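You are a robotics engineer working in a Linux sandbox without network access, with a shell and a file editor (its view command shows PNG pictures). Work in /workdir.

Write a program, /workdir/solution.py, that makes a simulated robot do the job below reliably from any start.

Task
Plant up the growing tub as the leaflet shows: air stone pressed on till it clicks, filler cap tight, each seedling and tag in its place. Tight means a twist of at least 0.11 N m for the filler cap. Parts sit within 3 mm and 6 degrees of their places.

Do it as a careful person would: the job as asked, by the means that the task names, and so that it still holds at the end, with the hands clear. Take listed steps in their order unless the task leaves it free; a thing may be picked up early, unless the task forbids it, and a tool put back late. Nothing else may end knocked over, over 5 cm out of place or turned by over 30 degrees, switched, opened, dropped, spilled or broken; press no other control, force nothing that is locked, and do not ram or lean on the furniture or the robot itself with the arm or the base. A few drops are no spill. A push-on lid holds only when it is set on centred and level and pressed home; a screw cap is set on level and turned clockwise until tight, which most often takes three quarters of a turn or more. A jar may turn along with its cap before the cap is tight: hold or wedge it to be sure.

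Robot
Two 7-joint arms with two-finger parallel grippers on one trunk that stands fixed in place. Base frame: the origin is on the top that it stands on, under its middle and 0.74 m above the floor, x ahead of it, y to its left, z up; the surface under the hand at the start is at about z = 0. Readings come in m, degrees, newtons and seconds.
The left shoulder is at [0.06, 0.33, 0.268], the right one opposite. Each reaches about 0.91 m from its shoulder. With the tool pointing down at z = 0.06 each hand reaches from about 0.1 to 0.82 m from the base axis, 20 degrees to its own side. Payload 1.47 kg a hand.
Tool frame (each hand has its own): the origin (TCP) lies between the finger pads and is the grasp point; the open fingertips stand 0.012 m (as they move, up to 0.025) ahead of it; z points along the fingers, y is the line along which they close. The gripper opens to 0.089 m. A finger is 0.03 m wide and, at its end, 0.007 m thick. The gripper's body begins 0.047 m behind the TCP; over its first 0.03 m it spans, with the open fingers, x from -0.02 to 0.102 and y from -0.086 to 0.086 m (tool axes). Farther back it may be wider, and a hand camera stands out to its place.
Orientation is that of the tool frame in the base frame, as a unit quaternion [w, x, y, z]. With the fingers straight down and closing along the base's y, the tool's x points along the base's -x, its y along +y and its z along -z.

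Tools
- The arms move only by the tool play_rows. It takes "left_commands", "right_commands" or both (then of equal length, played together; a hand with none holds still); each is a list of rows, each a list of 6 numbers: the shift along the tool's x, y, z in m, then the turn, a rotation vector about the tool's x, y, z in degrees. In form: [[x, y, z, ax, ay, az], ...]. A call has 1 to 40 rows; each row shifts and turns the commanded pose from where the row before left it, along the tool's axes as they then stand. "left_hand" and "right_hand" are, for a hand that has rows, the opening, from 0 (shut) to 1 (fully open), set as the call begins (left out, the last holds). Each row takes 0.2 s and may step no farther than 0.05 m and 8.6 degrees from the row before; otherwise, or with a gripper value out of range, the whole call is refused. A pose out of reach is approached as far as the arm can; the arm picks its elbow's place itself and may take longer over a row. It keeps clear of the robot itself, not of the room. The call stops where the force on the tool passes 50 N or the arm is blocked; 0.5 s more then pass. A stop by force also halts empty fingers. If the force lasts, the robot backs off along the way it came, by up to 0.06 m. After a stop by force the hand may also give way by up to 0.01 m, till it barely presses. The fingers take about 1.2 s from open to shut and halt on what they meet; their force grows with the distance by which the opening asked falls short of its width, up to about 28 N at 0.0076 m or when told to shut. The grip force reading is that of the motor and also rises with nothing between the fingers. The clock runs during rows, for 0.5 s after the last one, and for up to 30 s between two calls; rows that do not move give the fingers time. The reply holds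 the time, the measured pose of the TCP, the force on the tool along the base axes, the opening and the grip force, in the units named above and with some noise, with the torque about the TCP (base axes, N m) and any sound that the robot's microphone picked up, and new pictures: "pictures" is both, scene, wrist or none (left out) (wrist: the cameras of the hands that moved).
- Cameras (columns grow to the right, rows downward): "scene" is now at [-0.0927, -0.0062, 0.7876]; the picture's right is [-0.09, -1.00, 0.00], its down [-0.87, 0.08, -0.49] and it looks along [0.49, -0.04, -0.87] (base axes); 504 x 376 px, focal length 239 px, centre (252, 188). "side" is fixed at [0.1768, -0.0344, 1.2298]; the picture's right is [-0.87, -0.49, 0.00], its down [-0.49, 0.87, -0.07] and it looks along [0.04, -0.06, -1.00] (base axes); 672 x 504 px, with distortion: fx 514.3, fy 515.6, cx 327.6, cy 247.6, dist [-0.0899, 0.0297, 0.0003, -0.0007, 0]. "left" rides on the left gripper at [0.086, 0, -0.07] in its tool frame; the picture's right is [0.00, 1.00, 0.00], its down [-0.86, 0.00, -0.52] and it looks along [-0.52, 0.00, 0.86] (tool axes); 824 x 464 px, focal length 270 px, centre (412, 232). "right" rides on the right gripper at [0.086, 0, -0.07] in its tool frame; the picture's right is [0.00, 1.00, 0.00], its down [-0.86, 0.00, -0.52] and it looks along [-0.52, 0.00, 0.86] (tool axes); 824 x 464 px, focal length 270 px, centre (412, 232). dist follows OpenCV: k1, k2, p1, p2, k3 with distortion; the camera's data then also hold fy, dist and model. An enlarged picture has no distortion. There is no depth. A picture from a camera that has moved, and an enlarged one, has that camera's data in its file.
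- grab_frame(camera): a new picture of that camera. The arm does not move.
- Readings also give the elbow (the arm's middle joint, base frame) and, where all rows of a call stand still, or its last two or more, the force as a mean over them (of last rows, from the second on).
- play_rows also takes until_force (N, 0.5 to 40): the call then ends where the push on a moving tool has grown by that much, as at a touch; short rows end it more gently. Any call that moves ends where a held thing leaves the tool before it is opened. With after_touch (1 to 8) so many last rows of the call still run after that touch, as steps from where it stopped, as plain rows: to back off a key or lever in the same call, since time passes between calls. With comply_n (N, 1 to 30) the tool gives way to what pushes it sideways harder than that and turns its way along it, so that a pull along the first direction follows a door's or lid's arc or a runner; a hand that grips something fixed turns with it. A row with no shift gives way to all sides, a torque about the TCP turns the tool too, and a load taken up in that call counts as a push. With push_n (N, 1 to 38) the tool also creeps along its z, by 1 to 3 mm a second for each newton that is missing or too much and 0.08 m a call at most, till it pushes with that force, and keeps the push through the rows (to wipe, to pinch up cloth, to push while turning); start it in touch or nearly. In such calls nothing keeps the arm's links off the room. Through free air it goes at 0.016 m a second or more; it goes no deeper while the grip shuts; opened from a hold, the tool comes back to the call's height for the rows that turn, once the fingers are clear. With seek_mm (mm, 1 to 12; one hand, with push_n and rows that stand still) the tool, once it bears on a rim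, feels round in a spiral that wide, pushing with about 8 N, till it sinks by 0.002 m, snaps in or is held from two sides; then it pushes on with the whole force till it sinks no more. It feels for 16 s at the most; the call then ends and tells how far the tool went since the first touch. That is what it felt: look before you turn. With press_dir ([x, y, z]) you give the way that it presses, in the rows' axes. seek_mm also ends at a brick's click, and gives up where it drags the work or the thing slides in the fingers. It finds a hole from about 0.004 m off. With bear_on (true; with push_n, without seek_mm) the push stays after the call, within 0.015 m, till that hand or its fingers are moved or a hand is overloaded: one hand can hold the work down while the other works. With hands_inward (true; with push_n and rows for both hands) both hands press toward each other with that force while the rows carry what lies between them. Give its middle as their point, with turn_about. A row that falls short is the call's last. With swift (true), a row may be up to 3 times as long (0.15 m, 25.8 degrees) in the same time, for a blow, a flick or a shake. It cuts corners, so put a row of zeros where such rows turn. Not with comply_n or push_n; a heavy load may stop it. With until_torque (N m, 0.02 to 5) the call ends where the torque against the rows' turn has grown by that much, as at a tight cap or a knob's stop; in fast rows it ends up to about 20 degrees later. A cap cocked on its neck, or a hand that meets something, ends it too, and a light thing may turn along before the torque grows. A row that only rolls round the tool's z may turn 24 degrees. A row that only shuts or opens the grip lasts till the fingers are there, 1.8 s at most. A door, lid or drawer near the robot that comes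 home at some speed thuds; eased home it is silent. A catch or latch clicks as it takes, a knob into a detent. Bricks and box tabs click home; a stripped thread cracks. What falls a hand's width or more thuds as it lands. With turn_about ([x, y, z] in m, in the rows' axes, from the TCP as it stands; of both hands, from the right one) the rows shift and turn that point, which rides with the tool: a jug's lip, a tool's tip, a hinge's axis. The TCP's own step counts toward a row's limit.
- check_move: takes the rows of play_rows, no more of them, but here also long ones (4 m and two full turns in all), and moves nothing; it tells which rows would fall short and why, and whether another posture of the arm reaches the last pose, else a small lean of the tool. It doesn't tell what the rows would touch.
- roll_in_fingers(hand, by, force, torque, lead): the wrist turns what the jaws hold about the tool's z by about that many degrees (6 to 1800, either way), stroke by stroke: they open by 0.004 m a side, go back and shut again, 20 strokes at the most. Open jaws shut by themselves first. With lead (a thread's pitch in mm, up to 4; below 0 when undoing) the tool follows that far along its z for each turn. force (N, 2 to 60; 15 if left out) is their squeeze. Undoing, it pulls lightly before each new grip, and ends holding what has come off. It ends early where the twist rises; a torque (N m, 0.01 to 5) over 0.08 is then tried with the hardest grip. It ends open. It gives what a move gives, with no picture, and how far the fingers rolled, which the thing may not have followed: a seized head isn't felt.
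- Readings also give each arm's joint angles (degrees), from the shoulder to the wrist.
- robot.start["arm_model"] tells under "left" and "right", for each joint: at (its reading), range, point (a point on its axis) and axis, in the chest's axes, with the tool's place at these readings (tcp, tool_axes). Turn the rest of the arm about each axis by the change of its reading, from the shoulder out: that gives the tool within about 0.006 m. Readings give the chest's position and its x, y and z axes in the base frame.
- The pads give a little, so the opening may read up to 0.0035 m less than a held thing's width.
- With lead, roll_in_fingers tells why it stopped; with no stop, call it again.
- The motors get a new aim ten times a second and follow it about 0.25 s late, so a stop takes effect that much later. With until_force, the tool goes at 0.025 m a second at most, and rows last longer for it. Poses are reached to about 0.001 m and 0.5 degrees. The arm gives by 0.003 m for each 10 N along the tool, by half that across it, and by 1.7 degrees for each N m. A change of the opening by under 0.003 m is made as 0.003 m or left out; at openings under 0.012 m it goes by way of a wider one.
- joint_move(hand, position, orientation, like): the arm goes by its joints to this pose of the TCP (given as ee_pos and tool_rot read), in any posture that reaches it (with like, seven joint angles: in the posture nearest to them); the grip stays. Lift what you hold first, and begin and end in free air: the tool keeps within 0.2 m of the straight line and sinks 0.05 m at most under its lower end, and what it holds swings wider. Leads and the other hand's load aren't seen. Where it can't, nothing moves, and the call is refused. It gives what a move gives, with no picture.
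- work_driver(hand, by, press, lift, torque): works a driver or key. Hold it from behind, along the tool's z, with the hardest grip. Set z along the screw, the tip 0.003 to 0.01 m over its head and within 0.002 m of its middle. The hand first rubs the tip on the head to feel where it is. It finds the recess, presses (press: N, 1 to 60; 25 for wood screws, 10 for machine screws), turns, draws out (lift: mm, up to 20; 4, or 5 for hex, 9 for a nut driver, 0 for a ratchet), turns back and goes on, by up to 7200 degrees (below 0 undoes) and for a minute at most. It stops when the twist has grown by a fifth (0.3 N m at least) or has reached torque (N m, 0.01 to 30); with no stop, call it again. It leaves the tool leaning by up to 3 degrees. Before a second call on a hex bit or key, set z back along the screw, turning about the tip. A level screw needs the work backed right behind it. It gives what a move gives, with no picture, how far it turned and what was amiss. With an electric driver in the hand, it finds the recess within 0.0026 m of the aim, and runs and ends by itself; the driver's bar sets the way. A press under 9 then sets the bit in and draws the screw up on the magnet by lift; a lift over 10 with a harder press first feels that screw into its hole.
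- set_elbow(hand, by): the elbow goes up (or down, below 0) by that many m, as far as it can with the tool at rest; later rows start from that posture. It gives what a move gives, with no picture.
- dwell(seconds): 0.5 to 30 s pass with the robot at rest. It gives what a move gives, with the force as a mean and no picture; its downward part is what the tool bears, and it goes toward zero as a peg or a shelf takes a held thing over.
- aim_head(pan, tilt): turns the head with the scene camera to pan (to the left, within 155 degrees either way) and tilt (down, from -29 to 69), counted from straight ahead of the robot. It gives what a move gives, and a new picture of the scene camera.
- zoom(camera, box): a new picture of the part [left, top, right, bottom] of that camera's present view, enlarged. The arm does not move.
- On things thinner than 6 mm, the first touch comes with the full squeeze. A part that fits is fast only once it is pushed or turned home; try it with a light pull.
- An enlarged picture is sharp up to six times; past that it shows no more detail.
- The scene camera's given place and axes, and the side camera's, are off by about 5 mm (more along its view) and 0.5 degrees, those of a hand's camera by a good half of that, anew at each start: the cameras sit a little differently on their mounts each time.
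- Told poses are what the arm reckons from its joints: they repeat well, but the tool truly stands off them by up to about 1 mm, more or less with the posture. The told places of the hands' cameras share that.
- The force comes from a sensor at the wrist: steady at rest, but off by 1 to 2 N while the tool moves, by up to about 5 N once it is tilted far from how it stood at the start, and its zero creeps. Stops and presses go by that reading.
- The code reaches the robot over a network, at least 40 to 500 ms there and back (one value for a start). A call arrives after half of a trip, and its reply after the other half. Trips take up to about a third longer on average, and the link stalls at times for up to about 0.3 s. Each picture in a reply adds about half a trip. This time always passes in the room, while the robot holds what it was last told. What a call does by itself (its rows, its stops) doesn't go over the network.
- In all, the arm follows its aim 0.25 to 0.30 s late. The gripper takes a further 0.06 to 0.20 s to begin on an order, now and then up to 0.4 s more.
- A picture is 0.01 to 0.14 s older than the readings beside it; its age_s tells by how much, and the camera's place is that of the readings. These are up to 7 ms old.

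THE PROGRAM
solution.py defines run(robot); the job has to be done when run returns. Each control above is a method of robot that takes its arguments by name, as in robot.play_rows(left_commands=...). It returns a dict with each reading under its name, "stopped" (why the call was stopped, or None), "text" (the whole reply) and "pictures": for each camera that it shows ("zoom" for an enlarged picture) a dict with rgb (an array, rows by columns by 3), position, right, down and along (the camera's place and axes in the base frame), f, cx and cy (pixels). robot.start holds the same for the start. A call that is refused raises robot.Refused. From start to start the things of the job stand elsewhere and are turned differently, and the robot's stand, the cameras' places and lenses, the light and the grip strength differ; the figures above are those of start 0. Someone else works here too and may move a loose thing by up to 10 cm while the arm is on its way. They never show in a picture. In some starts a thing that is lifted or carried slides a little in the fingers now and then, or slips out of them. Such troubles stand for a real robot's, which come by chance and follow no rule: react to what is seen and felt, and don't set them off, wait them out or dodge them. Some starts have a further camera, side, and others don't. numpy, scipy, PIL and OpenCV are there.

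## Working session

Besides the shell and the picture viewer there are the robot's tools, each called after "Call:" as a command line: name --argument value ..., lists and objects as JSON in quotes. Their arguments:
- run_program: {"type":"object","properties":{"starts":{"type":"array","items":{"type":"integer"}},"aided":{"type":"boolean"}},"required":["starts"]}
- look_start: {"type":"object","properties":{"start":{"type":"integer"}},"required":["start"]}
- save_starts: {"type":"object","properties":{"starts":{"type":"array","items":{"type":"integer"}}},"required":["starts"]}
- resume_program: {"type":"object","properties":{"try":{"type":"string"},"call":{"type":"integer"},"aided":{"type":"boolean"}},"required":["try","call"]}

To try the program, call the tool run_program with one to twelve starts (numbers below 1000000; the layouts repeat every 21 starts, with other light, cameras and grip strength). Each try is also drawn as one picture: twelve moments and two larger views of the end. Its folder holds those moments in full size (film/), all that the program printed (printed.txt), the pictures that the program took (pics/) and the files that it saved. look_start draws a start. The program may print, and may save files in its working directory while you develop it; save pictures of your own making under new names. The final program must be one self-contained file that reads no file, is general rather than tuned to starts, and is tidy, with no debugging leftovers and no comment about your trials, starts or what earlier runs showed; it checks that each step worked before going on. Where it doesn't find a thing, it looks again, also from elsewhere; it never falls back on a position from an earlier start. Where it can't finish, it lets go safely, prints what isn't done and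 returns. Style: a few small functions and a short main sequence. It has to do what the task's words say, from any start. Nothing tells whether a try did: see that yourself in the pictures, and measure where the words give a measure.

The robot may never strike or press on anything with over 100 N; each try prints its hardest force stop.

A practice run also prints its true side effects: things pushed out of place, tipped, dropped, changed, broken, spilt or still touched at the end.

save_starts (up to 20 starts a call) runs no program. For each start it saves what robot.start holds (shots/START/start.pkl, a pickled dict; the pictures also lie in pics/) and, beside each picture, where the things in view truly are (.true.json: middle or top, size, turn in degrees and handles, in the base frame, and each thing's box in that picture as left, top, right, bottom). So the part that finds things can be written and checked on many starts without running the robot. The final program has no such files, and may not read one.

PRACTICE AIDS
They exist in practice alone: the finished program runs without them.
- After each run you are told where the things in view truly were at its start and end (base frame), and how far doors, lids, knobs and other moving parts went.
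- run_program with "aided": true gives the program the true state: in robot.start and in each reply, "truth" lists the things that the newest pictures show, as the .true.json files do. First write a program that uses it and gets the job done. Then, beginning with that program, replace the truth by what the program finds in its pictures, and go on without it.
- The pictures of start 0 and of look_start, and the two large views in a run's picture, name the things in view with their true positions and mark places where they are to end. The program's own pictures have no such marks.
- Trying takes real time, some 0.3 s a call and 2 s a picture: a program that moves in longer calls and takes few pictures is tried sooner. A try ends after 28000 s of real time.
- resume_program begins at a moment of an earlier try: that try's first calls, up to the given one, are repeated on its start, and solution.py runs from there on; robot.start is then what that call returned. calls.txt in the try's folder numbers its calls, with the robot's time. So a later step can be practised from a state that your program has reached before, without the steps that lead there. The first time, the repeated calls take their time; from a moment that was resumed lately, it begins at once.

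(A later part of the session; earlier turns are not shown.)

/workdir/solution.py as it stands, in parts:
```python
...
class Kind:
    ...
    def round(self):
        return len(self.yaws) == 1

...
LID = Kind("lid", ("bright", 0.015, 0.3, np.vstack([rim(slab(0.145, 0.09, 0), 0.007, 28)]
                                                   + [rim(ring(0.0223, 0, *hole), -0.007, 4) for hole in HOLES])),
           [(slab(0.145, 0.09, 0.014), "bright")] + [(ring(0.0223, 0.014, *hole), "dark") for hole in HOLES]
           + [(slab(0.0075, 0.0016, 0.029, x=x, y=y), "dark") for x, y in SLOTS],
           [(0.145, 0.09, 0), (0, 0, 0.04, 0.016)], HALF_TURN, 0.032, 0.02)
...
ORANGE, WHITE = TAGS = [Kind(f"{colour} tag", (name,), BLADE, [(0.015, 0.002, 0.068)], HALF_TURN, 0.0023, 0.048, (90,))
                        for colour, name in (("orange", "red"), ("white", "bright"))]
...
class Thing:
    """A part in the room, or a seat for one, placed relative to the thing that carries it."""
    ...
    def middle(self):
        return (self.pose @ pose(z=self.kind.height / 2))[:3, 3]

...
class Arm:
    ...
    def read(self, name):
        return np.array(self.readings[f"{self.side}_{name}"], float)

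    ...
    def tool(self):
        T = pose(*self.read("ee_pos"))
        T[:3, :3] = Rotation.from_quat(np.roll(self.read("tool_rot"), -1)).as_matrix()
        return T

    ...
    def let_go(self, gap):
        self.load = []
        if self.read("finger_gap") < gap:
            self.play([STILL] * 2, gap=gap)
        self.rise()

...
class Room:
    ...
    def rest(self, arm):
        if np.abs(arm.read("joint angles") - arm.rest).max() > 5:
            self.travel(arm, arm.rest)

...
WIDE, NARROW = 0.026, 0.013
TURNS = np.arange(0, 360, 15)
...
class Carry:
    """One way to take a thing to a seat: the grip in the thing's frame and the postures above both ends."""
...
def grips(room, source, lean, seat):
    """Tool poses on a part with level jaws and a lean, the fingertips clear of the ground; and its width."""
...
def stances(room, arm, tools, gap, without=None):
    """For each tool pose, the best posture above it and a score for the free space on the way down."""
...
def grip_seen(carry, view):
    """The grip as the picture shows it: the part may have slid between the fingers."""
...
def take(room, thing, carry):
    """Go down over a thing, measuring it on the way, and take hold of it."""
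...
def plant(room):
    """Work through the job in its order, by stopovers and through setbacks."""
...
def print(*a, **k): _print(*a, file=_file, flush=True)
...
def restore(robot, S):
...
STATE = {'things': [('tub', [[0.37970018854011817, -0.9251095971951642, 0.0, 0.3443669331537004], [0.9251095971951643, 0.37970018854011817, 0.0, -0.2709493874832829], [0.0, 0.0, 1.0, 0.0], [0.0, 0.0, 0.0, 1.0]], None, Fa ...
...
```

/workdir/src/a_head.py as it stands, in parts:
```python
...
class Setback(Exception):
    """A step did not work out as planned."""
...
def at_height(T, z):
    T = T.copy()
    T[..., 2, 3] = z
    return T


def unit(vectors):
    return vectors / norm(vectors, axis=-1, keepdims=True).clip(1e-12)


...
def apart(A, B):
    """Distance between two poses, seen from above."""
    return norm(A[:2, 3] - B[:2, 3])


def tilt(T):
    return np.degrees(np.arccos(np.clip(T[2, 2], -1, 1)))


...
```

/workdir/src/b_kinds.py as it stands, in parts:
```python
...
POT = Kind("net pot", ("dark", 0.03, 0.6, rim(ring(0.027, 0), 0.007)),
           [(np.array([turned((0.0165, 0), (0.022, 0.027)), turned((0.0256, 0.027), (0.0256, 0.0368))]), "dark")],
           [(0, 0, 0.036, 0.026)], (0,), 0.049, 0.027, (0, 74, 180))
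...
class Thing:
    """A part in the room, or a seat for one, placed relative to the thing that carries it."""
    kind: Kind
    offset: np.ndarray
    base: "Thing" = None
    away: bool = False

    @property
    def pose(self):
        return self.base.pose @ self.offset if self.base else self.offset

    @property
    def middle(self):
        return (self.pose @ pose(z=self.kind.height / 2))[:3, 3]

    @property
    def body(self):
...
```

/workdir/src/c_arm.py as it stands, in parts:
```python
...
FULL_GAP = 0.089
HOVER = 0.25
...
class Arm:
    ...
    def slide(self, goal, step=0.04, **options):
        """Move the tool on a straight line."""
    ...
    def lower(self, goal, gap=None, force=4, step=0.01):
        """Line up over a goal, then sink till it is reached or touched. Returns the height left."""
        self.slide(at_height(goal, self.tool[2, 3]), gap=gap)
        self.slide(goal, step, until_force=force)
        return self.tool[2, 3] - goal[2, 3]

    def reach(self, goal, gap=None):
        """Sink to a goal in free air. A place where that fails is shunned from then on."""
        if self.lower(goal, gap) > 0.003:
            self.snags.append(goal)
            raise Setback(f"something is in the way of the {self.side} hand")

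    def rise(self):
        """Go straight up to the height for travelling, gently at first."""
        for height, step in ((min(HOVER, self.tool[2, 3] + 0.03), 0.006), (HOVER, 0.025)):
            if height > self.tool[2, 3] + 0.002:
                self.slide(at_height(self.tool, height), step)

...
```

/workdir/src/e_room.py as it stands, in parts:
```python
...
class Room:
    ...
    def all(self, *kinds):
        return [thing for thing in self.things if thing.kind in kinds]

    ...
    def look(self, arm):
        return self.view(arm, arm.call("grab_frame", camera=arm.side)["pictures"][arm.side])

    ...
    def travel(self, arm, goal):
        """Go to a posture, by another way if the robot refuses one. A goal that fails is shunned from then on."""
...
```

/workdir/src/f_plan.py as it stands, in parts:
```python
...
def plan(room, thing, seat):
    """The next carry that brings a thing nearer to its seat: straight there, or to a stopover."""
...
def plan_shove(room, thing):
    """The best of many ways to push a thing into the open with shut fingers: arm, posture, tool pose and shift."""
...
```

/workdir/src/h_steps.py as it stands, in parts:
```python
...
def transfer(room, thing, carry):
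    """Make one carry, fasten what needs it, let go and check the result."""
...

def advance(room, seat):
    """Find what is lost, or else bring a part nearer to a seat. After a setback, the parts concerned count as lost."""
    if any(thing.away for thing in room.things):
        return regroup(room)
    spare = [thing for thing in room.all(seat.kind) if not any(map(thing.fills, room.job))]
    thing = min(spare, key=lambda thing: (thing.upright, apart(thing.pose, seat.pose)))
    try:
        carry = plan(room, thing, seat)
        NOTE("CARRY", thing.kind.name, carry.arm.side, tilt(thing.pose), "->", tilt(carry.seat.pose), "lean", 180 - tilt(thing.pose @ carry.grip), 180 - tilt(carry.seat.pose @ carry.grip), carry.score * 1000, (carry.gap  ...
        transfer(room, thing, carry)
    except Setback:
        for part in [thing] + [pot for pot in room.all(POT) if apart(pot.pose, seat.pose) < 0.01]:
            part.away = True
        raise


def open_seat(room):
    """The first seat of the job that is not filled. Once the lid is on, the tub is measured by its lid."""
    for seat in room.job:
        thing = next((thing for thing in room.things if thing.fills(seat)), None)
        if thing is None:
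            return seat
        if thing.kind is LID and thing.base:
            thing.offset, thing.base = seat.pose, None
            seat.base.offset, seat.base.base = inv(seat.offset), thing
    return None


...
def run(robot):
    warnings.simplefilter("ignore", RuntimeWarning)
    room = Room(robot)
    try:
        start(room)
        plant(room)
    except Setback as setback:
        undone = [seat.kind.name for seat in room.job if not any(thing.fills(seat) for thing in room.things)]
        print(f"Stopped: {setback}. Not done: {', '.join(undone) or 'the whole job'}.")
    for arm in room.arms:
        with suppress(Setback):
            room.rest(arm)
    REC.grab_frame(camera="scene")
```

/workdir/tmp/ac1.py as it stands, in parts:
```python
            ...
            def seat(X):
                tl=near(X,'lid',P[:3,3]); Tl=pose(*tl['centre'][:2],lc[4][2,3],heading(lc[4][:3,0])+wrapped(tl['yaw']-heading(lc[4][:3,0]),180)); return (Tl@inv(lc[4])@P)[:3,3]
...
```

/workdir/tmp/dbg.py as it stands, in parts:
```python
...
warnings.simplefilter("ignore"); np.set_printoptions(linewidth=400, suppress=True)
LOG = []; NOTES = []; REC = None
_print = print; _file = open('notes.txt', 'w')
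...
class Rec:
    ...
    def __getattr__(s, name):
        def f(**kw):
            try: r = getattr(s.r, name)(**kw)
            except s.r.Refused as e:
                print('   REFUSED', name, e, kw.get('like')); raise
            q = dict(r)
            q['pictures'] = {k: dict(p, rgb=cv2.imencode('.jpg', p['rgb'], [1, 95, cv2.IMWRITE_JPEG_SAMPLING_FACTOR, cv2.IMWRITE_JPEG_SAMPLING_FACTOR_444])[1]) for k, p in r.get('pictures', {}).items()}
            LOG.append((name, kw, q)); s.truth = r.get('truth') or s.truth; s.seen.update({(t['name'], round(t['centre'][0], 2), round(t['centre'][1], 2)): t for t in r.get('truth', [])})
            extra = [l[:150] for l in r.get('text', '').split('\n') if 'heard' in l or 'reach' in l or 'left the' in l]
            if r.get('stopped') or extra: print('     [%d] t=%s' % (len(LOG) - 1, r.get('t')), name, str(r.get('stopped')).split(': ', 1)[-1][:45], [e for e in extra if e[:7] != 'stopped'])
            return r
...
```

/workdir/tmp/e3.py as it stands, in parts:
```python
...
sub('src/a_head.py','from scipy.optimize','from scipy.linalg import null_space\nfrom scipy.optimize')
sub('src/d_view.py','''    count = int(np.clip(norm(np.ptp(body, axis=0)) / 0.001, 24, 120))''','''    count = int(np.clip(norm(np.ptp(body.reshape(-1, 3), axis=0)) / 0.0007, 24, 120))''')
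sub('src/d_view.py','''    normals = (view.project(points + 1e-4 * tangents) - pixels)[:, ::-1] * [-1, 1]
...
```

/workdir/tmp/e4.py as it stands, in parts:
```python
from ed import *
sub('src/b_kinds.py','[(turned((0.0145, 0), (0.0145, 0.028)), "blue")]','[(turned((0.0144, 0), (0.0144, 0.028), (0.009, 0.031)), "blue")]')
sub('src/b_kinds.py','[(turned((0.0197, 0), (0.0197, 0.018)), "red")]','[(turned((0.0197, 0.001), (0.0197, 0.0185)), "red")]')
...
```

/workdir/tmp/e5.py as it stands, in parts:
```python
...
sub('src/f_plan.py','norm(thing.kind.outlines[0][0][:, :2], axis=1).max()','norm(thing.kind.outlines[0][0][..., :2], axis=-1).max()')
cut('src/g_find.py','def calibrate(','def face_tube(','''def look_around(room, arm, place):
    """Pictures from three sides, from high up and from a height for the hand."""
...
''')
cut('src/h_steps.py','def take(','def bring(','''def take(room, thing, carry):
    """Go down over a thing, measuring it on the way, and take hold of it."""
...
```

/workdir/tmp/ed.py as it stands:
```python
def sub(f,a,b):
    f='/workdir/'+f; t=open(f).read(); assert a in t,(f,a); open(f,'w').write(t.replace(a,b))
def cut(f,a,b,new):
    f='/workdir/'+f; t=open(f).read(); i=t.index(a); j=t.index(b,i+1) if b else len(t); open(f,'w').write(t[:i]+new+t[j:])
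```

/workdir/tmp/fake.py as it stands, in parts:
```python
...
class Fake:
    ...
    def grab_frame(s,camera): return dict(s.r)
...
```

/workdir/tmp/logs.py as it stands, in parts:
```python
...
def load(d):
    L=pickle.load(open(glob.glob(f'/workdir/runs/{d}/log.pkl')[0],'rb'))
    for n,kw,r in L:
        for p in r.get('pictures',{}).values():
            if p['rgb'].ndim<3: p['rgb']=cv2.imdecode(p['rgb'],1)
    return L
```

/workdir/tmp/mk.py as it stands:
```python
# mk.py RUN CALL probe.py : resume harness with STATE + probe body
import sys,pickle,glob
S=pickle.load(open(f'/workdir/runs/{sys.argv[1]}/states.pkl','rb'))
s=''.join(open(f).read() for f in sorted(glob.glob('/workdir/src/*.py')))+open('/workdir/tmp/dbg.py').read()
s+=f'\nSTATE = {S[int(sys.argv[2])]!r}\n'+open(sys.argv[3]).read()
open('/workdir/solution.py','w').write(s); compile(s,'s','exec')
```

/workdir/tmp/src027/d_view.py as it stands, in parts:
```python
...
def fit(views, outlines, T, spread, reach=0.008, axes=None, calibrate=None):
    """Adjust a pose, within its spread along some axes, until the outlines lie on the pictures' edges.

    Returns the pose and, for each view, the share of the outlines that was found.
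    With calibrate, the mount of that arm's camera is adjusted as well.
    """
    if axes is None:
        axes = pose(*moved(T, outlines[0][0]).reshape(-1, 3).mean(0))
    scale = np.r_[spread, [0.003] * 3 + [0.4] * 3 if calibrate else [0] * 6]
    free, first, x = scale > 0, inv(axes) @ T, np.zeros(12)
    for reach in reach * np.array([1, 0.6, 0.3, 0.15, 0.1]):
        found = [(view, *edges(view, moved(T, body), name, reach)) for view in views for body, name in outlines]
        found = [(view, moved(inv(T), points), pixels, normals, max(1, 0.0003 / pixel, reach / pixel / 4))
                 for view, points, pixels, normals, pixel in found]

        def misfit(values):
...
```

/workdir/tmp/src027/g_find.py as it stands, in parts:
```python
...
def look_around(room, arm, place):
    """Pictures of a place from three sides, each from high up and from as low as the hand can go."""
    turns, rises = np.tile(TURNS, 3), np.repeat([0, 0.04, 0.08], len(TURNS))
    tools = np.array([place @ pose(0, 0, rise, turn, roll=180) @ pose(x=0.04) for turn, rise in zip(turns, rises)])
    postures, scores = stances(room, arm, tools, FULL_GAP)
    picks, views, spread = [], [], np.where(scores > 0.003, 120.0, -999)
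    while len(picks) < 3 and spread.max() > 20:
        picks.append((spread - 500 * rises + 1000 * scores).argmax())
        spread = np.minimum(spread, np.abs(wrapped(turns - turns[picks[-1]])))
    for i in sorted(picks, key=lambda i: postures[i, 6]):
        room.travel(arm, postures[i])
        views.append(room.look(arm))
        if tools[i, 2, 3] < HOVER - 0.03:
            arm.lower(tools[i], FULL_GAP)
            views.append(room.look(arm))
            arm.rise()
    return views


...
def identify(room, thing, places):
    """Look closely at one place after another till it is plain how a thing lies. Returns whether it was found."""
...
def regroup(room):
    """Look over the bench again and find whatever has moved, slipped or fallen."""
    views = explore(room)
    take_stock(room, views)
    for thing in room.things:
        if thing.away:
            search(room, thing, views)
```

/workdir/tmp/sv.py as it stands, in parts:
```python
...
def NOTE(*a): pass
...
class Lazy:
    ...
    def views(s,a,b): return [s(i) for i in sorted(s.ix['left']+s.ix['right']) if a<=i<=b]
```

```bash
cd /workdir; cp -r src tmp/src029; cat > tmp/x1.py <<'EOF'
from ed import *
sub('src/b_kinds.py','''    away: bool = False

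''','''    away: bool = False
    mishaps: int = 0

''')
cut('src/h_steps.py','def advance(room, seat):','def open_seat','''def shove(room, thing, arm, posture, tool, shift):
    """Push a thing into the open with shut fingers, and see how it lies then."""
    room.travel(arm, posture)
    try:
        arm.reach(tool, gap=0)
        arm.slide(pose(*shift) @ tool, 0.01, until_force=8)
        thing.offset = at_height(pose(*(arm.tool - tool)[:3, 3]), 0) @ thing.offset
        arm.slide(pose(*-0.008 * unit(shift)) @ arm.tool, 0.004)
    finally:
        arm.rise()
    thing.away = not identify(room, thing, [thing.pose])


def advance(room, seat):
    """Find what is lost, or else bring a part nearer to a seat. After a setback, the parts concerned count as lost."""
    if any(thing.away for thing in room.things):
        return regroup(room)
    spare = [thing for thing in room.all(seat.kind) if not any(map(thing.fills, room.job))]
    thing = min(spare, key=lambda thing: (thing.mishaps // 3, thing.upright, apart(thing.pose, seat.pose)))
    try:
        carry = plan(room, thing, seat)
        hemmed_in = carry.score < -0.015 + 0.004 * thing.mishaps and not thing.base and not thing.flat
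        if push := hemmed_in and plan_shove(room, thing):
            NOTE("SHOVE", thing.kind.name, push[0].side, push[3], carry.score * 1000)
            return shove(room, thing, *push)
        if not carry.arm:
            raise Setback(f"no hand can take the {thing.kind.name} to its place")
        NOTE("CARRY", thing.kind.name, carry.arm.side, tilt(thing.pose), "->", tilt(carry.seat.pose), "lean", 180 - tilt(thing.pose @ carry.grip), 180 - tilt(carry.seat.pose @ carry.grip), carry.score * 1000, (carry.gap - carry.width) * 1000)
        transfer(room, thing, carry)
    except Setback:
        thing.mishaps += 1
        for part in [thing] + [pot for pot in room.all(POT) if apart(pot.pose, seat.pose) < 0.01]:
            part.away = True
        raise


''')
sub('src/g_find.py','''        room.travel(arm, postures[i])
        views.append(room.look(arm))
        if tools[i, 2, 3] < HOVER - 0.03:
            arm.lower(tools[i], FULL_GAP)
            views.append(room.look(arm))
            arm.rise()
    return views
''','''        with suppress(Setback):
            room.travel(arm, postures[i])
            views.append(room.look(arm))
            if tools[i, 2, 3] < HOVER - 0.03:
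                arm.lower(tools[i], FULL_GAP)
                views.append(room.look(arm))
                arm.rise()
    return views
''')
sub('src/d_view.py','''    if axes is None:
        axes = pose(*moved''','''    if not views:
        raise Setback("no camera gets a view of the place")
    if axes is None:
        axes = pose(*moved''')
EOF
cd tmp && python3 x1.py && cd .. && cat tmp/probe_tag.py; cat tmp/probe_drop2.py; cat tmp/mkid.py; cat tmp/s4.py | head -30
```

```text
def track(room, arm, tag):
    room.look(arm)
    X = [t for t in REC.truth if 'tag' in t['name'] and 'holder' not in t['name'] and t['tilt'] > 20]
    if not X: print('   unseen'); return
    t = X[0]
    turn = wrapped(t['yaw'] - heading(tag.pose[:3, 0]), 180)
    T = tag.spun(turn); T.offset[:2, 3] += (t['centre'] - T.middle)[:2]
    print('   tag moved', ((T.middle - tag.middle) * 1e3).round(1), round(turn, 1), t['tilt'], t['centre'])
    tag.offset = T.offset
def _run(robot):
    room = restore(robot, STATE); tag = [t for t in room.all(ORANGE) if not t.base][0]; seat = Thing(tag.kind, pose())
    for lean, push, height, width in ((24, 3, .053, .03), (12, 3, .053, .03), (36, 3, .053, .03), (48, 3, .05, .03), (24, 5, .053, .03), (0, 2, .053, .03), (24, 3, .028, .014), (0, 3, .028, .014)):
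        holds_, _ = grips(room, tag, lean, seat)
        if not len(holds_): print('no grip', lean); continue
        G = holds_[0].copy(); G[2, 3] += height - 0.054
        best = max(((a, *stances(room, a, (tag.pose @ G)[None], 0.056, tag)) for a in room.arms), key=lambda o: o[2][0])
        arm = best[0]
        if best[2][0] < 0: print('no stance', lean); continue
        room.travel(arm, best[1][0])
        arm.lower(pose(z=0.05) @ tag.pose @ G, width + 0.013); track(room, arm, tag)
        arm.lower(pose(z=0.002) @ tag.pose @ G); z0 = arm.tool[2, 3]
        arm.press(push, 12); z1, f1 = arm.tool[2, 3], arm.read('contact_force')
        with suppress(Setback): arm.play([STILL] * 8, gap=0, push_n=push, press_dir=(-arm.tool[2, :3]).tolist())
        z2, f2, g2 = arm.tool[2, 3], arm.read('contact_force'), arm.read('finger_gap')
        try:
            arm.slide(pose(z=0.03) @ arm.tool, 0.004); g3 = arm.read('finger_gap'); room.look(arm)
            print('TRY', lean, push, height, 'plan z', (tag.pose @ G)[2, 3].round(4), 'z', z0, z1, z2, 'f', f1, f2, 'gap', g2, g3, [(t['centre'], t['tilt']) for t in REC.truth if 'tag' in t['name'] and t['tilt'] > 20])
            arm.lower(pose(z=-0.027) @ arm.tool)
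        except Setback as e: print('TRY', lean, push, height, 'gap', g2, e)
        arm.let_go(0.05); track(room, arm, tag)

_bring = bring; DROPPED = set(); P_DROP = 0.45
def bring(room, carry):
    arm, kind = carry.arm, carry.seat.kind
    key = (kind.name, *carry.seat.pose[:2, 3].round(2))
    if not carry.seat.base or carry.seat.base.kind is HOLDER or key in DROPPED: return _bring(room, carry)
    DROPPED.add(key)
    if RNG.random() > P_DROP * (0.4 if kind is LID else 1.5 if kind in (STONE, CAP) else 1): return _bring(room, carry)
    mode = RNG.choice(["low", "high", "way", "way", "moving", "over"]); gap = carry.width + 0.02
    if mode == "low": arm.slide(at_height(arm.tool, arm.tool[2, 3] + RNG.uniform(0.04, 0.12)), 0.02)
    else: arm.rise()
    q0 = arm.read("joint angles")
    if mode in ("way", "moving"):
        q = q0 + RNG.uniform(0.1, 0.8) * (carry.last - q0)
        if room.margin(arm, np.linspace(q0, q, 20), gap, load=arm.load).min() > 0.004: arm.swing(q)
    if mode == "over": room.travel(arm, carry.last)
    if mode == "moving":
        goal = arm.tool; goal[:2, 3] += unit((carry.seat.pose - goal)[:2, 3]) * 0.04; arm.slide(goal, 0.012, gap=gap)
    else: arm.play([STILL] * 3, gap=gap)
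    arm.play([STILL], gap=0)
    print("DROP", kind.name, mode, arm.tool[:3, 3].round(3))
    check_hold(carry)
def _run(robot):
    global RNG
    RNG = np.random.default_rng(int(abs(robot.start["left_ee_pos"][0] * 1e4 + robot.start["pictures"]["left"]["f"] * 100)))
    globals()["PATIENCE"] = 13
    room = Room(robot); start(room)
    for _ in range(4):
        try: plant(room); break
        except Setback as s:
            seat = open_seat(room); print("GAVE UP", s); REC.grab_frame(camera="scene")
            if seat.kind is LID: return
            lost = [t for t in room.things if t.away and t.kind is seat.kind] or [t for t in room.all(seat.kind) if not any(map(t.fills, room.job))][:1]
            room.things = [t for t in room.things if t not in lost[:1]]
            room.job = [j for j in room.job if j is not seat and not (seat.kind is POT and apart(j.pose, seat.pose) < .01)]
    REC.grab_frame(camera="scene")
# collect identify cases: views, state, truth
import sys,re; sys.path.insert(0,'/workdir/tmp')
from s4 import *
out=[]
for d in sorted(glob.glob('/workdir/runs/027*')):
    d=d.split('/')[-1]; Z=Lazy(d); seen=[]
    for l in open(f'/workdir/runs/{d}/notes.txt'):
        m=re.match(r'\[(\d+)\] identify (.*) d=.* (\S+) (\d+) (.*)$',l)
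        if not m or int(m[4])<3: continue
        n,name,score,nv=int(m[1]),m[2],float(m[3]),int(m[4])
        ix=sorted(i for i in Z.ix['left']+Z.ix['right'] if i<=n)[-nv:]
        room=Z.at(n); v=Z(ix[-1]); place=(v.tool@pose(-.04))[:3,3]
        note=[x for x in Z.N if x[0]==n and x[1]=='identify'][-1]
        k=min((k for k,t in enumerate(room.things) if t.kind.name==name),key=lambda k:norm(room.things[k].pose-note[3]))
        others=[t for j,t in enumerate(room.things) if j!=k and t.kind.name==name and not t.away]
        X={tuple(np.round(t['centre'],2)):t for i in ix for t in Z.L[i][2]['truth'] if t['name']==NAMES.get(name,name)}.values()
        X=[t for t in X if all(norm(o.middle-t['centre'])>.012 for o in others) and np.abs(place[:2]-t['centre'][:2]).max()<.11]
        t=min(X,key=lambda t:norm(place[:2]-t['centre'][:2])) if X else None
        key=(name,tuple(np.round(place[:2],2)),t and tuple(np.round(t['centre'],2)))
        if key in seen: continue
        seen.append(key)
        err=norm((note[4]@pose(z=K[name].height/2))[:3,3]-t['centre']) if t else -1
        out.append(dict(d=d,n=n,k=k,name=name,ix=ix,place=place,t=t,score=score,err=err))
pickle.dump(out,open('/workdir/tmp/ids.pkl','wb'))
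print(len(out),sum(c['t'] is not None for c in out))
for j,c in enumerate(out):
    if c['t'] and (c['score']<.85 or c['err']>.005): print(j,c['d'][-2:],c['n'],c['name'],c['score'],round(c['err']*1e3),c['t']['centre'],c['t']['tilt'],'off',(c['place'][:2]-c['t']['centre'][:2]).round(2))
print('negatives',[(j,c['name'][:4],c['score']) for j,c in enumerate(out) if not c['t'] and c['score']>.62])
import sys; sys.path.insert(0,'/workdir/tmp')
from sv import *
np.set_printoptions(linewidth=200,suppress=True,precision=3)
def parts(room,arm,Q,gap,load=()):
    centres, radii, links = arm.spheres(Q, gap, load); other=room.other(arm)
    theirs, tr, _ = other.spheres(other.rest[None], FULL_GAP)
    columns = [block(arm.foot, 0, 0, 0.34, 0.06), block(other.foot, 0, 0, 0.25, 0.052)]
    upper, wrist, lowest = slice(7), slice(links - 4, None), centres[..., 2] - radii
    o={f'fix{k}':clearance(centres,radii,[b]).min() for k,b in enumerate(room.fixtures)}
    for t in room.things:
        if t.blocks(): o[t.kind.name]=min(o.get(t.kind.name,9),clearance(centres,radii,t.blocks()).min())
    o.update(other=(spacing(centres, radii, theirs, tr) - 0.06).min(),self=spacing(centres[:, wrist], radii[wrist], centres[:, upper], radii[upper]).min(),col=clearance(centres[:, links:], radii[links:].clip(0.025), columns).min())
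    return {k:round(float(v)*1000) for k,v in sorted(o.items(),key=lambda e:e[1])[:3]}
if __name__=='__main__':
    Z=Lazy('027_start94')
    for i in (351,372,695,697):
        room=Z.at(i-1); a=room.arms[1]; q0=a.read('joint angles'); q1=np.array(Z.L[i][1]['like'])
        print(i,q0,q1.round(),parts(room,a,np.linspace(q0,q1,50),.089),parts(room,a,q1[None],.089),'stop',parts(room,a,np.array(Z.L[i][2]['right_joint angles'])[None],.089))
    for d,i in (('027_start68',1228),('027_start63',1370)):
        Z=Lazy(d); room=Z.at(i)
        print(d,room.end,sorted(Z.S)[-22:])
        for a in room.arms: print(a.read('joint angles'),a.read('ee_pos'),a.rest.round(),parts(room,a,a.read('joint angles')[None],.089),parts(room,a,a.rest[None],.089))
```

```bash
cd /workdir; cat > tmp/probe_flat.py <<'EOF'

def _run(robot):
    room = restore(robot, STATE)
    room.job = [s for s in room.job if s.kind is LID] + [s for s in room.job if s.kind is ORANGE][:1]
    print([(t.kind.name, t.away, round(tilt(t.pose))) for t in room.things])
    try: plant(room)
    except Setback as e: print("GAVE UP", e)
    for arm in room.arms: room.rest(arm)
    REC.grab_frame(camera="scene")
EOF
python3 tmp/mk.py 028_start1 154 tmp/probe_flat.py && wc -l solution.py
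```

```text
1493 solution.py
```

Call:
resume_program --try "028_start1" --call 154 --aided true

```text
start 1: the program ran to its end; ended at 2889 s after 999 calls; force stops 0; side effects: none; picture: runs/030_start1/film.png
truly, at the start (base frame, m): growing tub middle [0.336, -0.268, 0.043], turned 68.0 degrees; tub lid middle [0.471, 0.109, 0.02], turned -62.0 degrees; net pot middle [0.359, -0.498, 0.018], turned -101.0 degrees; green basil seedling middle [0.293, -0.707, 0.039], turned -35.0 degrees; control tag middle [0.455, -0.674, 0.046], turned -90.0 degrees; net pot middle [0.098, -0.44, 0.018], turned 131.0 degrees; green basil seedling middle [0.185, -0.608, 0.039], turned -156.0 degrees; experiment tag middle [0.455, -0.578, 0.046], turned -90.0 degrees; net pot middle [0.323, -0.622, 0.018], turned 157.0 degrees; purple basil seedling middle [0.103, -0.713, 0.039], turned -120.0 degrees; control tag middle [0.455, -0.626, 0.046], turned -90.0 degrees; net pot middle [0.206, -0.792, 0.018], turned 145.0 degrees; purple basil seedling middle [0.624, -0.613, 0.039], turned -85.0 degrees; experiment tag middle [0.455, -0.722, 0.046], turned -90.0 degrees; air stone middle [0.271, 0.11, 0.015], turned -100.0 degrees; filler cap middle [0.095, 0.033, 0.009], turned 100.0 degrees
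truly, at the end (base frame, m): growing tub middle [0.336, -0.268, 0.043], turned 67.0 degrees; tub lid middle [0.345, -0.271, 0.095], turned -113.0 degrees; net pot middle [0.359, -0.498, 0.018], turned -101.0 degrees; green basil seedling middle [0.293, -0.707, 0.039], turned -35.0 degrees; control tag middle [0.456, -0.674, 0.046], turned -90.0 degrees; net pot middle [0.098, -0.44, 0.018], turned 131.0 degrees; green basil seedling middle [0.185, -0.608, 0.039], turned -156.0 degrees; experiment tag middle [0.352, -0.141, 0.123], turned 67.0 degrees; net pot middle [0.323, -0.622, 0.018], turned 157.0 degrees; purple basil seedling middle [0.103, -0.713, 0.039], turned -120.0 degrees; control tag middle [0.456, -0.626, 0.046], turned -90.0 degrees; net pot middle [0.206, -0.792, 0.018], turned 145.0 degrees; purple basil seedling middle [0.624, -0.613, 0.039], turned -85.0 degrees; experiment tag middle [0.309, -0.229, 0.007], turned 71.0 degrees; air stone middle [0.271, 0.11, 0.015], turned -100.0 degrees; filler cap middle [0.095, 0.033, 0.009], turned 100.0 degrees
calls 1000 t None real 2186
```

```bash
cd /workdir; grep -v "locate\|\] t=.*play_rows push\|short" runs/030_start1/notes.txt | cut -c1-190 | head -120
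```

```text
[('tub', False, 0), ('lid', False, 0), ('tag holder', False, 0), ('leaflet', False, 0), ('filler cap', False, 0), ('air stone', False, 0), ('green seedling', False, 0), ('purple seedling', F
[0] CARRY lid left 0.0 -> 0.0 lean 0.0 0.0 14.32 26.0
[37] in hand lid d=[0.4 0.4 0. ] 0.1/0.4 ERR=[-0.4 -0.4  0.2] tilt 0 yaw -0.2 [0.9332]
[40] in hand lid d=[-0.2 -0.6  0.1] -0.0/0.2 ERR=[-0.2 -0.3  0.4] tilt 0 yaw 0.2 [0.9527]
     [42] t=453.5 play_rows the force on the tool changed by as much as w []
[46] check lid d=[ 0.7 -0.5 -0.6] -0.1/0.2 ERR=[ 0.   0.  -0.6] tilt 0 yaw 0.3 [0.9987]
[46] CARRY orange tag right 90.0 -> 0.0 lean 0.0 90.0 12.44 26.0
     [61] t=499.8 joint_move the held thing left the tool; the commanded p ['heard: thud, thud']
SETBACK something slipped out of the right hand
[104] identify orange tag d=[ 59.9 -63.5 -75.9] -70.7/78.0 ERR=[110.4  -0.6  95.9] tilt 90 yaw -68.6 0.42 6 
[127] identify orange tag d=[-252.3  211.5 -161.9] -17.2/6.4 ERR=[-236.4  276.5   36.6] tilt 90 yaw -35.3 0.46 6 
[148] identify orange tag d=[ 121.1  -82.1 -167.5] 1.4/8.9 ERR=[142.5 -23.9  30.9] tilt 90 yaw -16.7 0.45 6 
     [166] t=744.3 play_rows the force on the tool changed by as much as w []
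[169] identify orange tag d=[  66.9   53.6 -180.8] 100.0/7.2 ERR=[ 88.3 116.2  17.7] tilt 90 yaw 82.0 0.68 6 
[190] identify orange tag d=[   2.5 -221.   -81.7] 88.1/90.0 ERR=[  41.1 -132.9   83.1] tilt 90 yaw 70.2 0.36 6 
[190] identify orange tag d=[377.7  51.5 -71.8] -52.2/0.0 ERR=[395. 113. 127.] tilt 90 yaw -71.0 0 0 
[211] identify orange tag d=[ 131.2 -553.7 -159.7] 36.1/8.0 ERR=[   4.6 -138.9   -0.3] tilt 0 yaw 1.4 0.38 6 tag holder
SETBACK a orange tag is not in sight
[252] identify orange tag d=[ 58.8 -58.  -75.9] -77.2/78.0 ERR=[108.8  -3.   95.9] tilt 90 yaw -82.4 0.41 6 
[274] identify orange tag d=[-228.3  182.3 -171.8] -24.7/0.0 ERR=[-211.   243.8   27. ] tilt 90 yaw -43.4 0.42 6 
     [278] t=1027.4 play_rows the force on the tool changed by as much as w []
[295] identify orange tag d=[  26.5 -263.  -179.8] 100.6/11.1 ERR=[-103.7  141.1  -20.7] tilt 0 yaw 63.4 0.58 6 
     [313] t=1124.7 play_rows the force on the tool changed by as much as w []
[316] identify orange tag d=[ 118.6   32.4 -171. ] 103.5/13.8 ERR=[143.9  95.6  26.8] tilt 90 yaw 85.8 0.66 6 
[337] identify orange tag d=[  17.  -164.1  -81.7] 13.9/90.0 ERR=[  65.7 -115.7   83.1] tilt 90 yaw -3.7 0.42 6 
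[353] identify orange tag d=[ 391.6  126.7 -192.6] 55.5/38.8 ERR=[398.  170.   -1.3] tilt 90 yaw 33.8 0.62 4 
[375] identify orange tag d=[ 131.1 -554.7 -159.6] 34.8/9.1 ERR=[   4.5 -139.2   -0.3] tilt 0 yaw 0.4 0.39 6 tag holder
SETBACK a orange tag is not in sight
[416] identify orange tag d=[ 59.5 -53.5 -75.9] -79.1/78.0 ERR=[108.9  -0.7  95.9] tilt 90 yaw -86.3 0.38 6 
[439] identify orange tag d=[-247.6  216.4 -171.8] -30.0/0.0 ERR=[-230.3  278.    27. ] tilt 90 yaw -48.7 0.4 6 
[439] identify orange tag d=[377.7  51.5 -71.8] -52.2/0.0 ERR=[395. 113. 127.] tilt 90 yaw -71.0 0 0 
[460] identify orange tag d=[  -5.4   69.4 -171.8] 7.4/0.0 ERR=[ 11.9 131.   27. ] tilt 90 yaw -10.3 0.51 6 
[481] identify orange tag d=[ 131.2 -550.7 -160. ] 35.0/5.6 ERR=[   4.7 -137.7   -0.4] tilt 0 yaw -0.3 0.37 6 tag holder
[503] identify orange tag d=[ -58.8  257.2 -171.8] 62.8/0.0 ERR=[-41.5 318.7  27. ] tilt 90 yaw 45.5 0.46 6 
[524] identify orange tag d=[ 11.6 -48.9 -75.9] -35.4/78.0 ERR=[32.2 45.7 95.9] tilt 90 yaw 13.3 0.43 6 
SETBACK a orange tag is not in sight
[565] identify orange tag d=[116.8 -94.9 -81.7] 165.1/90.0 ERR=[113.3  -6.5  83.1] tilt 90 yaw -33.3 0.41 6 
[588] identify orange tag d=[-247.7  216.5 -171.8] -31.4/0.0 ERR=[-230.3  278.    27. ] tilt 90 yaw -50.2 0.46 6 
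     [606] t=1860.2 play_rows the force on the tool changed by as much as w []
[609] identify orange tag d=[  74.    50.  -179.8] 97.1/8.4 ERR=[ 96.2 111.2  18.6] tilt 90 yaw 79.2 0.67 6 
[609] identify orange tag d=[377.7  51.5 -71.8] -52.2/0.0 ERR=[395. 113. 127.] tilt 90 yaw -71.0 0 0 
[631] identify orange tag d=[ -58.9  257.4 -171.8] -115.4/0.0 ERR=[-41.6 319.   27. ] tilt 90 yaw 47.3 0.47 6 
[652] identify orange tag d=[ 131.1 -554.6 -159.7] 35.6/9.3 ERR=[   4.6 -139.    -0.4] tilt 0 yaw 1.1 0.36 6 tag holder
[674] identify orange tag d=[ 379.8  270.1 -164.6] -48.9/81.4 ERR=[394.8 365.2   5.2] tilt 90 yaw -49.2 0.81 6 
SETBACK no hand can take the orange tag to its place
[716] identify orange tag d=[ 2.4 15.2  0.3] 20.8/80.5 ERR=[399.1 313.4   6.1] tilt 90 yaw 44.3 0.65 6 
[738] identify orange tag d=[-267.8 -290.6   81.3] -88.8/90.9 ERR=[108.4  14.2  80.9] tilt 90 yaw 70.8 0.37 6 
[760] identify orange tag d=[   0.9 -149.2   -2.1] -0.4/78.5 ERR=[394.8 215.6   4.8] tilt 90 yaw -42.5 0.8 6 
[781] identify orange tag d=[  2.1 270.3  -1. ] 8.8/81.2 ERR=[397.6 568.3   4.3] tilt 90 yaw 78.7 0.81 6 
[781] identify orange tag d=[  -2.1 -179.6   92.9] -65.8/0.0 ERR=[395. 152. 127.] tilt 90 yaw -71.0 0 0 
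[804] identify orange tag d=[-599.4  -81.2   -7.1] -63.7/0.0 ERR=[-202.3  250.5   27. ] tilt 90 yaw -57.1 0.39 6 
[827] identify orange tag d=[-438.9  -12.2   -7.1] 95.5/0.0 ERR=[-41.8 319.4  27. ] tilt 90 yaw 45.9 0.47 6 
SETBACK no hand can take the orange tag to its place
[868] identify orange tag d=[   3.3 -103.3  -11. ] -22.8/75.9 ERR=[404.6 465.6  -3.6] tilt 90 yaw -7.4 0.72 6 
[868] identify orange tag d=[  -4.2 -488.9   93.9] 74.1/0.0 ERR=[395. 113. 127.] tilt 90 yaw -71.0 0 0 
[893] identify orange tag d=[-626.6 -326.6   -7.7] 83.5/1.9 ERR=[-228.4  274.8   25.4] tilt 90 yaw -33.3 0.44 6 
[914] identify orange tag d=[-322.8 -596.    89.7] -4.5/78.0 ERR=[108.5  -2.8  95.9] tilt 90 yaw -86.1 0.39 6 
[936] identify orange tag d=[  -1.5 -181.7   -0.7] 9.1/81.3 ERR=[395.5 386.7   3.6] tilt 90 yaw 87.7 0.7 6 
[957] identify orange tag d=[  -1.5 -194.8   -0.6] 9.7/81.7 ERR=[395.3 440.7   3.5] tilt 90 yaw -50.2 0.63 6 
[972] identify orange tag d=[ -29.2 -316.6   -6.1] 119.6/0.0 ERR=[370.  285.3  27. ] tilt 90 yaw 7.8 0.1 4 
[972] CARRY orange tag right 0.0 -> 0.0 lean 0.0 0.0 12.31 26.0
[987] in hand orange tag d=[ 0.5 -0.2  0. ] -0.0/0.1 ERR=[ 0.8  0.3 -0.6] tilt 0 yaw 0.6 [0.8621]
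[990] in hand orange tag d=[ 0.2 -0.1  0. ] -0.0/0.4 ERR=[ 0.   0.4 -0.9] tilt 0 yaw -0.0 [0.8161]
     [992] t=2874.7 play_rows the force on the tool changed by as much as w []
[997] check orange tag d=[-2.   1.5  0. ] -0.9/1.5 ERR=[-1.2  0.8 -0. ] tilt 1 yaw -0.3 0.94
```

```bash
cd /workdir; cat > tmp/lg.py <<'EOF'
import sys,pickle,numpy as np
L=pickle.load(open(f'/workdir/runs/{sys.argv[1]}/log.pkl','rb')); side=sys.argv[4]
for i in range(int(sys.argv[2]),int(sys.argv[3])+1):
    n,kw,r=L[i]
    print(i,n,{k:v for k,v in kw.items() if 'commands' not in k and k not in('press_dir','position','orientation','like','hand')},r.get(side+'_ee_pos'),r.get(side+'_contact_force'),r.get(side+'_finger_gap'),r.get(side+'_grip_force'),str(r.get('stopped'))[:40],np.round(r.get(side+'_joint angles',[])).astype(int).tolist() if n=='joint_move' else '')
EOF
python3 tmp/lg.py 030_start1 47 62 right; grep -n "TRY\|moved" runs/029_start1/notes.txt runs/028_start1/notes.txt | cut -c1-330; grep -i "slip\|slid" runs/0*_start1/printed.txt runs/0*_start1/notes.txt | head
```

```text
47 joint_move {} [0.3044, -0.6205, 0.4295] [0.9, 0.0, 0.2] 0.0603 0.0 None [-49, -33, -1, 120, -1, 72, 1]
48 joint_move {} [0.2221, -0.08, 0.2506] [0.8, 0.0, 0.3] 0.0603 0.0 None [56, -35, 1, 145, 1, 71, -34]
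49 play_rows {'right_hand': 0.630118634892734} [0.2228, -0.08, 0.2501] [0.9, -0.5, 0.6] 0.0564 0.0 None 
50 play_rows {'until_force': 4} [0.2222, -0.0798, 0.1142] [1.0, 0.1, 0.5] 0.0564 0.0 None 
51 grab_frame {'camera': 'right'} None None None None None 
52 play_rows {'right_hand': 0.630118634892734} [0.2234, -0.0794, 0.1143] [1.1, -0.2, 0.4] 0.0564 0.1 None 
53 play_rows {'until_force': 4} [0.2232, -0.078, 0.0747] [0.6, 0.3, 0.2] 0.0564 0.0 None 
54 grab_frame {'camera': 'right'} None None None None None 
55 play_rows {'right_hand': 0.48405121916239685} [0.2224, -0.0792, 0.0747] [0.8, 0.3, 0.5] 0.0432 0.1 None 
56 play_rows {'until_force': 4} [0.2226, -0.0783, 0.0275] [0.8, 0.1, 0.6] 0.0432 0.0 None 
57 play_rows {'push_n': 4} [0.2227, -0.0785, 0.024] [-0.3, -0.5, 3.9] 0.0432 0.0 None 
58 play_rows {'push_n': 4, 'right_hand': 0.0} [0.2229, -0.0783, 0.0251] [0.3, 0.6, 3.7] 0.0299 28.1 None 
59 play_rows {} [0.2225, -0.0786, 0.0533] [0.6, 0.2, 0.6] 0.0299 28.0 None 
60 play_rows {} [0.223, -0.0782, 0.2504] [0.9, 0.4, 0.5] 0.0299 27.9 None 
61 joint_move {} [0.3202, -0.1625, 0.2386] [0.7, 0.3, 0.0] 0.0 22.5 stopped (right hand): the held thing lef [25, -21, 51, 153, -54, 82, -44]
62 play_rows {'right_hand': 0.48405121916239685} [0.3201, -0.1624, 0.2389] [0.1, -0.2, -0.1] 0.0429 0.0 None 
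runs/029_start1/notes.txt:1:   tag moved [0.1 0.9 0. ] -0.0 90 [0.222, -0.05, 0.001]
runs/029_start1/notes.txt:2:TRY 24 3 0.053 plan z 0.0287 z 0.0304 0.0281 0.0293 f [ 0.5 -0.2  1.8] [-0.1 -1.5  5.6] gap 0.0299 0.0299 [([0.222, -0.05, 0.03], 90)]
runs/029_start1/notes.txt:3:   tag moved [-1. -1.  0.] 1.0 90 [0.221, -0.051, 0.001]
runs/029_start1/notes.txt:4:   tag moved [0. 0. 0.] 0.0 90 [0.221, -0.051, 0.001]
runs/029_start1/notes.txt:5:TRY 12 3 0.053 plan z 0.0273 z 0.0292 0.0267 0.0278 f [ 0.9 -0.7  2.3] [-1.1 -2.7  8.6] gap 0.0299 0.0299 [([0.222, -0.051, 0.031], 90)]
runs/029_start1/notes.txt:6:   tag moved [1. 1. 0.] -1.0 90 [0.222, -0.05, 0.001]
runs/029_start1/notes.txt:7:   tag moved [0. 0. 0.] 0.0 90 [0.222, -0.05, 0.001]
runs/029_start1/notes.txt:8:TRY 36 3 0.053 plan z 0.0289 z 0.031 0.028 0.0292 f [ 0.5 -0.7  3.1] [ 0.2 -0.8  4.9] gap 0.0299 0.0299 [([0.222, -0.05, 0.028], 86)]
runs/029_start1/notes.txt:9:   tag moved [0. 0. 0.] 0.0 90 [0.222, -0.05, 0.001]
runs/029_start1/notes.txt:11:   tag moved [0. 0. 0.] 0.0 90 [0.222, -0.05, 0.001]
runs/029_start1/notes.txt:12:TRY 24 5 0.053 plan z 0.0287 z 0.0306 0.0278 0.0291 f [ 0.1 -1.   6.8] [ 0.5 -0.7  7.2] gap 0.0299 0.0299 [([0.222, -0.051, 0.03], 90)]
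runs/029_start1/notes.txt:13:   tag moved [0. 0. 0.] 0.0 90 [0.222, -0.05, 0.001]
runs/029_start1/notes.txt:14:   tag moved [0. 0. 0.] 0.0 90 [0.222, -0.05, 0.001]
runs/029_start1/notes.txt:15:TRY 0 2 0.053 plan z 0.0248 z 0.0267 0.0242 0.0268 f [ 0.7 -0.5  1.1] [0.5 0.3 0.9] gap 0.0 0.0 [([0.232, -0.051, 0.001], 90)]
runs/029_start1/notes.txt:16:   tag moved [10. -1.  0.] 0.0 90 [0.232, -0.051, 0.001]
runs/029_start1/notes.txt:17:   tag moved [0. 0. 0.] 0.0 90 [0.232, -0.051, 0.001]
runs/029_start1/notes.txt:18:TRY 24 3 0.028 plan z 0.0287 z 0.0304 0.029 0.0292 f [ 1.4 -0.4  1.8] [ 0.7 -0.4  1.3] gap 0.014 0.014 [([0.232, -0.051, 0.031], 90)]
runs/029_start1/notes.txt:19:   tag moved [0. 1. 0.] 0.0 90 [0.232, -0.05, 0.001]
runs/029_start1/notes.txt:20:   tag moved [0. 0. 0.] 0.0 90 [0.232, -0.05, 0.001]
runs/029_start1/notes.txt:23:TRY 0 3 0.028 gap 0.0 something slipped out of the right hand
runs/029_start1/notes.txt:24:   tag moved [4. 0. 0.] 1.0 90 [0.236, -0.05, 0.001]
runs/028_start1/notes.txt:10:   tag moved [0.1 0.9 0. ] -0.0 90 [0.222, -0.05, 0.001]
runs/028_start1/notes.txt:11:TRY 0 4 0.053 plan z 0.0248 z 0.0272 0.0239 0.0251 f [ 0.3 -1.   3.9] [ 0.8 -0.9  4.3] gap 0.0299 0.0299 [([0.222, -0.05, 0.03], 90)]
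runs/028_start1/notes.txt:12:   tag moved [0. 0. 0.] 0.0 90 [0.222, -0.05, 0.001]
runs/028_start1/notes.txt:13:   tag moved [0. 0. 0.] 0.0 90 [0.222, -0.05, 0.001]
runs/028_start1/notes.txt:    raise Setback(f"something slipped out of the {self.side} hand")
runs/028_start1/notes.txt:<run_path>.Setback: something slipped out of the right hand
runs/029_start1/notes.txt:TRY 0 3 0.028 gap 0.0 something slipped out of the right hand
runs/030_start1/notes.txt:SETBACK something slipped out of the right hand
```

```bash
cd /workdir; python3 - <<'EOF'
import sys; sys.path.insert(0,'tmp')
from ed import *
sub('tmp/dbg.py',"""        def f(**kw):
""","""        def f(**kw):
            if len(LOG) > LIMIT: raise SystemError('call limit')
""")
sub('tmp/dbg.py',"LOG = []; NOTES = []","LIMIT = 1100; LOG = []; NOTES = []")
EOF
cat > tmp/probe_flat2.py <<'EOF'

LIMIT = 170
def track(room, arm, tag):
    room.look(arm)
    X = [t for t in REC.truth if 'tag' in t['name'] and 'holder' not in t['name'] and t['tilt'] > 20]
    if not X:
        REC.grab_frame(camera="scene"); X = [t for t in REC.truth if 'tag' in t['name'] and 'holder' not in t['name'] and t['tilt'] > 20]
    t = X[0]; print('   tag', t['centre'], t['tilt'], t['yaw'])
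    return t
def _run(robot):
    room = restore(robot, STATE); tag = [t for t in room.all(ORANGE) if not t.base][0]; seat = Thing(tag.kind, pose())
    for lean in (0, 24, 36, -24, 0):
        holds_, width = grips(room, tag, lean, seat)
        if not len(holds_): print('no grip', lean); continue
        best = max(((a, G, *stances(room, a, (tag.pose @ G)[None], 0.056, tag)) for a in room.arms for G in holds_), key=lambda o: o[3][0])
        arm, G = best[:2]
        if best[3][0] < 0: print('no stance', lean); continue
        carry = Carry(0, arm, G, width, width + WIDE, best[2][0], best[2][0], seat)
        take(room, tag, carry); print('TOOK', lean, arm.read('finger_gap'))
        try:
            arm.rise(); print('  up', arm.read('finger_gap'))
            grip_seen(carry, room.look(arm))
            tools = np.array([pose(*tag.middle[:2], 0.12, t) @ G for t in TURNS])
            Q, sc = stances(room, arm, tools, 0.04, tag); q = Q[(sc - 1e-5 * np.abs(Q - carry.first).max(1)).argmax()]
            print('  swing', carry.first.round(), q.round(), sc.max())
            for k in range(2):
                room.travel(arm, q); print('  tilted', arm.read('finger_gap')); grip_seen(carry, room.look(arm))
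                room.travel(arm, carry.first); print('  back', arm.read('finger_gap'))
            grip_seen(carry, room.look(arm))
            arm.lower(pose(z=0.002) @ tag.pose @ G); arm.let_go(0.05)
        except Setback as e:
            print('LOST', lean, e); arm.let_go(0.05); track(room, arm, tag)
            tag.offset = pose(*arm.tool[:2, 3]) @ pose(*-tag.middle[:2]) @ tag.offset
            t = track(room, arm, tag)
            if not identify(room, tag, [pose(*t['centre'])]): return
EOF
python3 tmp/mk.py 028_start1 154 tmp/probe_flat2.py && wc -l solution.py
```

```text
1520 solution.py
```

Call:
resume_program --try "028_start1" --call 154 --aided true

```text
start 1: the program ran to its end; ended at 379 s after 11 calls; force stops 0; side effects: none; picture: runs/031_start1/film.png
truly, at the start (base frame, m): growing tub middle [0.336, -0.268, 0.043], turned 68.0 degrees; tub lid middle [0.471, 0.109, 0.02], turned -62.0 degrees; net pot middle [0.359, -0.498, 0.018], turned -101.0 degrees; green basil seedling middle [0.293, -0.707, 0.039], turned -35.0 degrees; control tag middle [0.455, -0.674, 0.046], turned -90.0 degrees; net pot middle [0.098, -0.44, 0.018], turned 131.0 degrees; green basil seedling middle [0.185, -0.608, 0.039], turned -156.0 degrees; experiment tag middle [0.455, -0.578, 0.046], turned -90.0 degrees; net pot middle [0.323, -0.622, 0.018], turned 157.0 degrees; purple basil seedling middle [0.103, -0.713, 0.039], turned -120.0 degrees; control tag middle [0.455, -0.626, 0.046], turned -90.0 degrees; net pot middle [0.206, -0.792, 0.018], turned 145.0 degrees; purple basil seedling middle [0.624, -0.613, 0.039], turned -85.0 degrees; experiment tag middle [0.455, -0.722, 0.046], turned -90.0 degrees; air stone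 middle [0.271, 0.11, 0.015], turned -100.0 degrees; filler cap middle [0.095, 0.033, 0.009], turned 100.0 degrees
truly, at the end (base frame, m): growing tub middle [0.336, -0.268, 0.043], turned 68.0 degrees; tub lid middle [0.568, 0.098, 0.02], turned -62.0 degrees; net pot middle [0.359, -0.498, 0.018], turned -101.0 degrees; green basil seedling middle [0.293, -0.707, 0.039], turned -35.0 degrees; control tag middle [0.455, -0.674, 0.046], turned -90.0 degrees; net pot middle [0.098, -0.44, 0.018], turned 131.0 degrees; green basil seedling middle [0.185, -0.608, 0.039], turned -156.0 degrees; experiment tag middle [0.455, -0.578, 0.046], turned -90.0 degrees; net pot middle [0.323, -0.622, 0.018], turned 157.0 degrees; purple basil seedling middle [0.103, -0.713, 0.039], turned -120.0 degrees; control tag middle [0.455, -0.626, 0.046], turned -90.0 degrees; net pot middle [0.206, -0.792, 0.018], turned 145.0 degrees; purple basil seedling middle [0.624, -0.613, 0.039], turned -85.0 degrees; experiment tag middle [0.23, -0.051, 0.001], turned 2.0 degrees; air stone middle [0.271, 0.11, 0.015], turned -100.0 degrees; filler cap middle [0.095, 0.033, 0.009], turned 100.0 degrees
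calls 12 t 378.6 real 17
```

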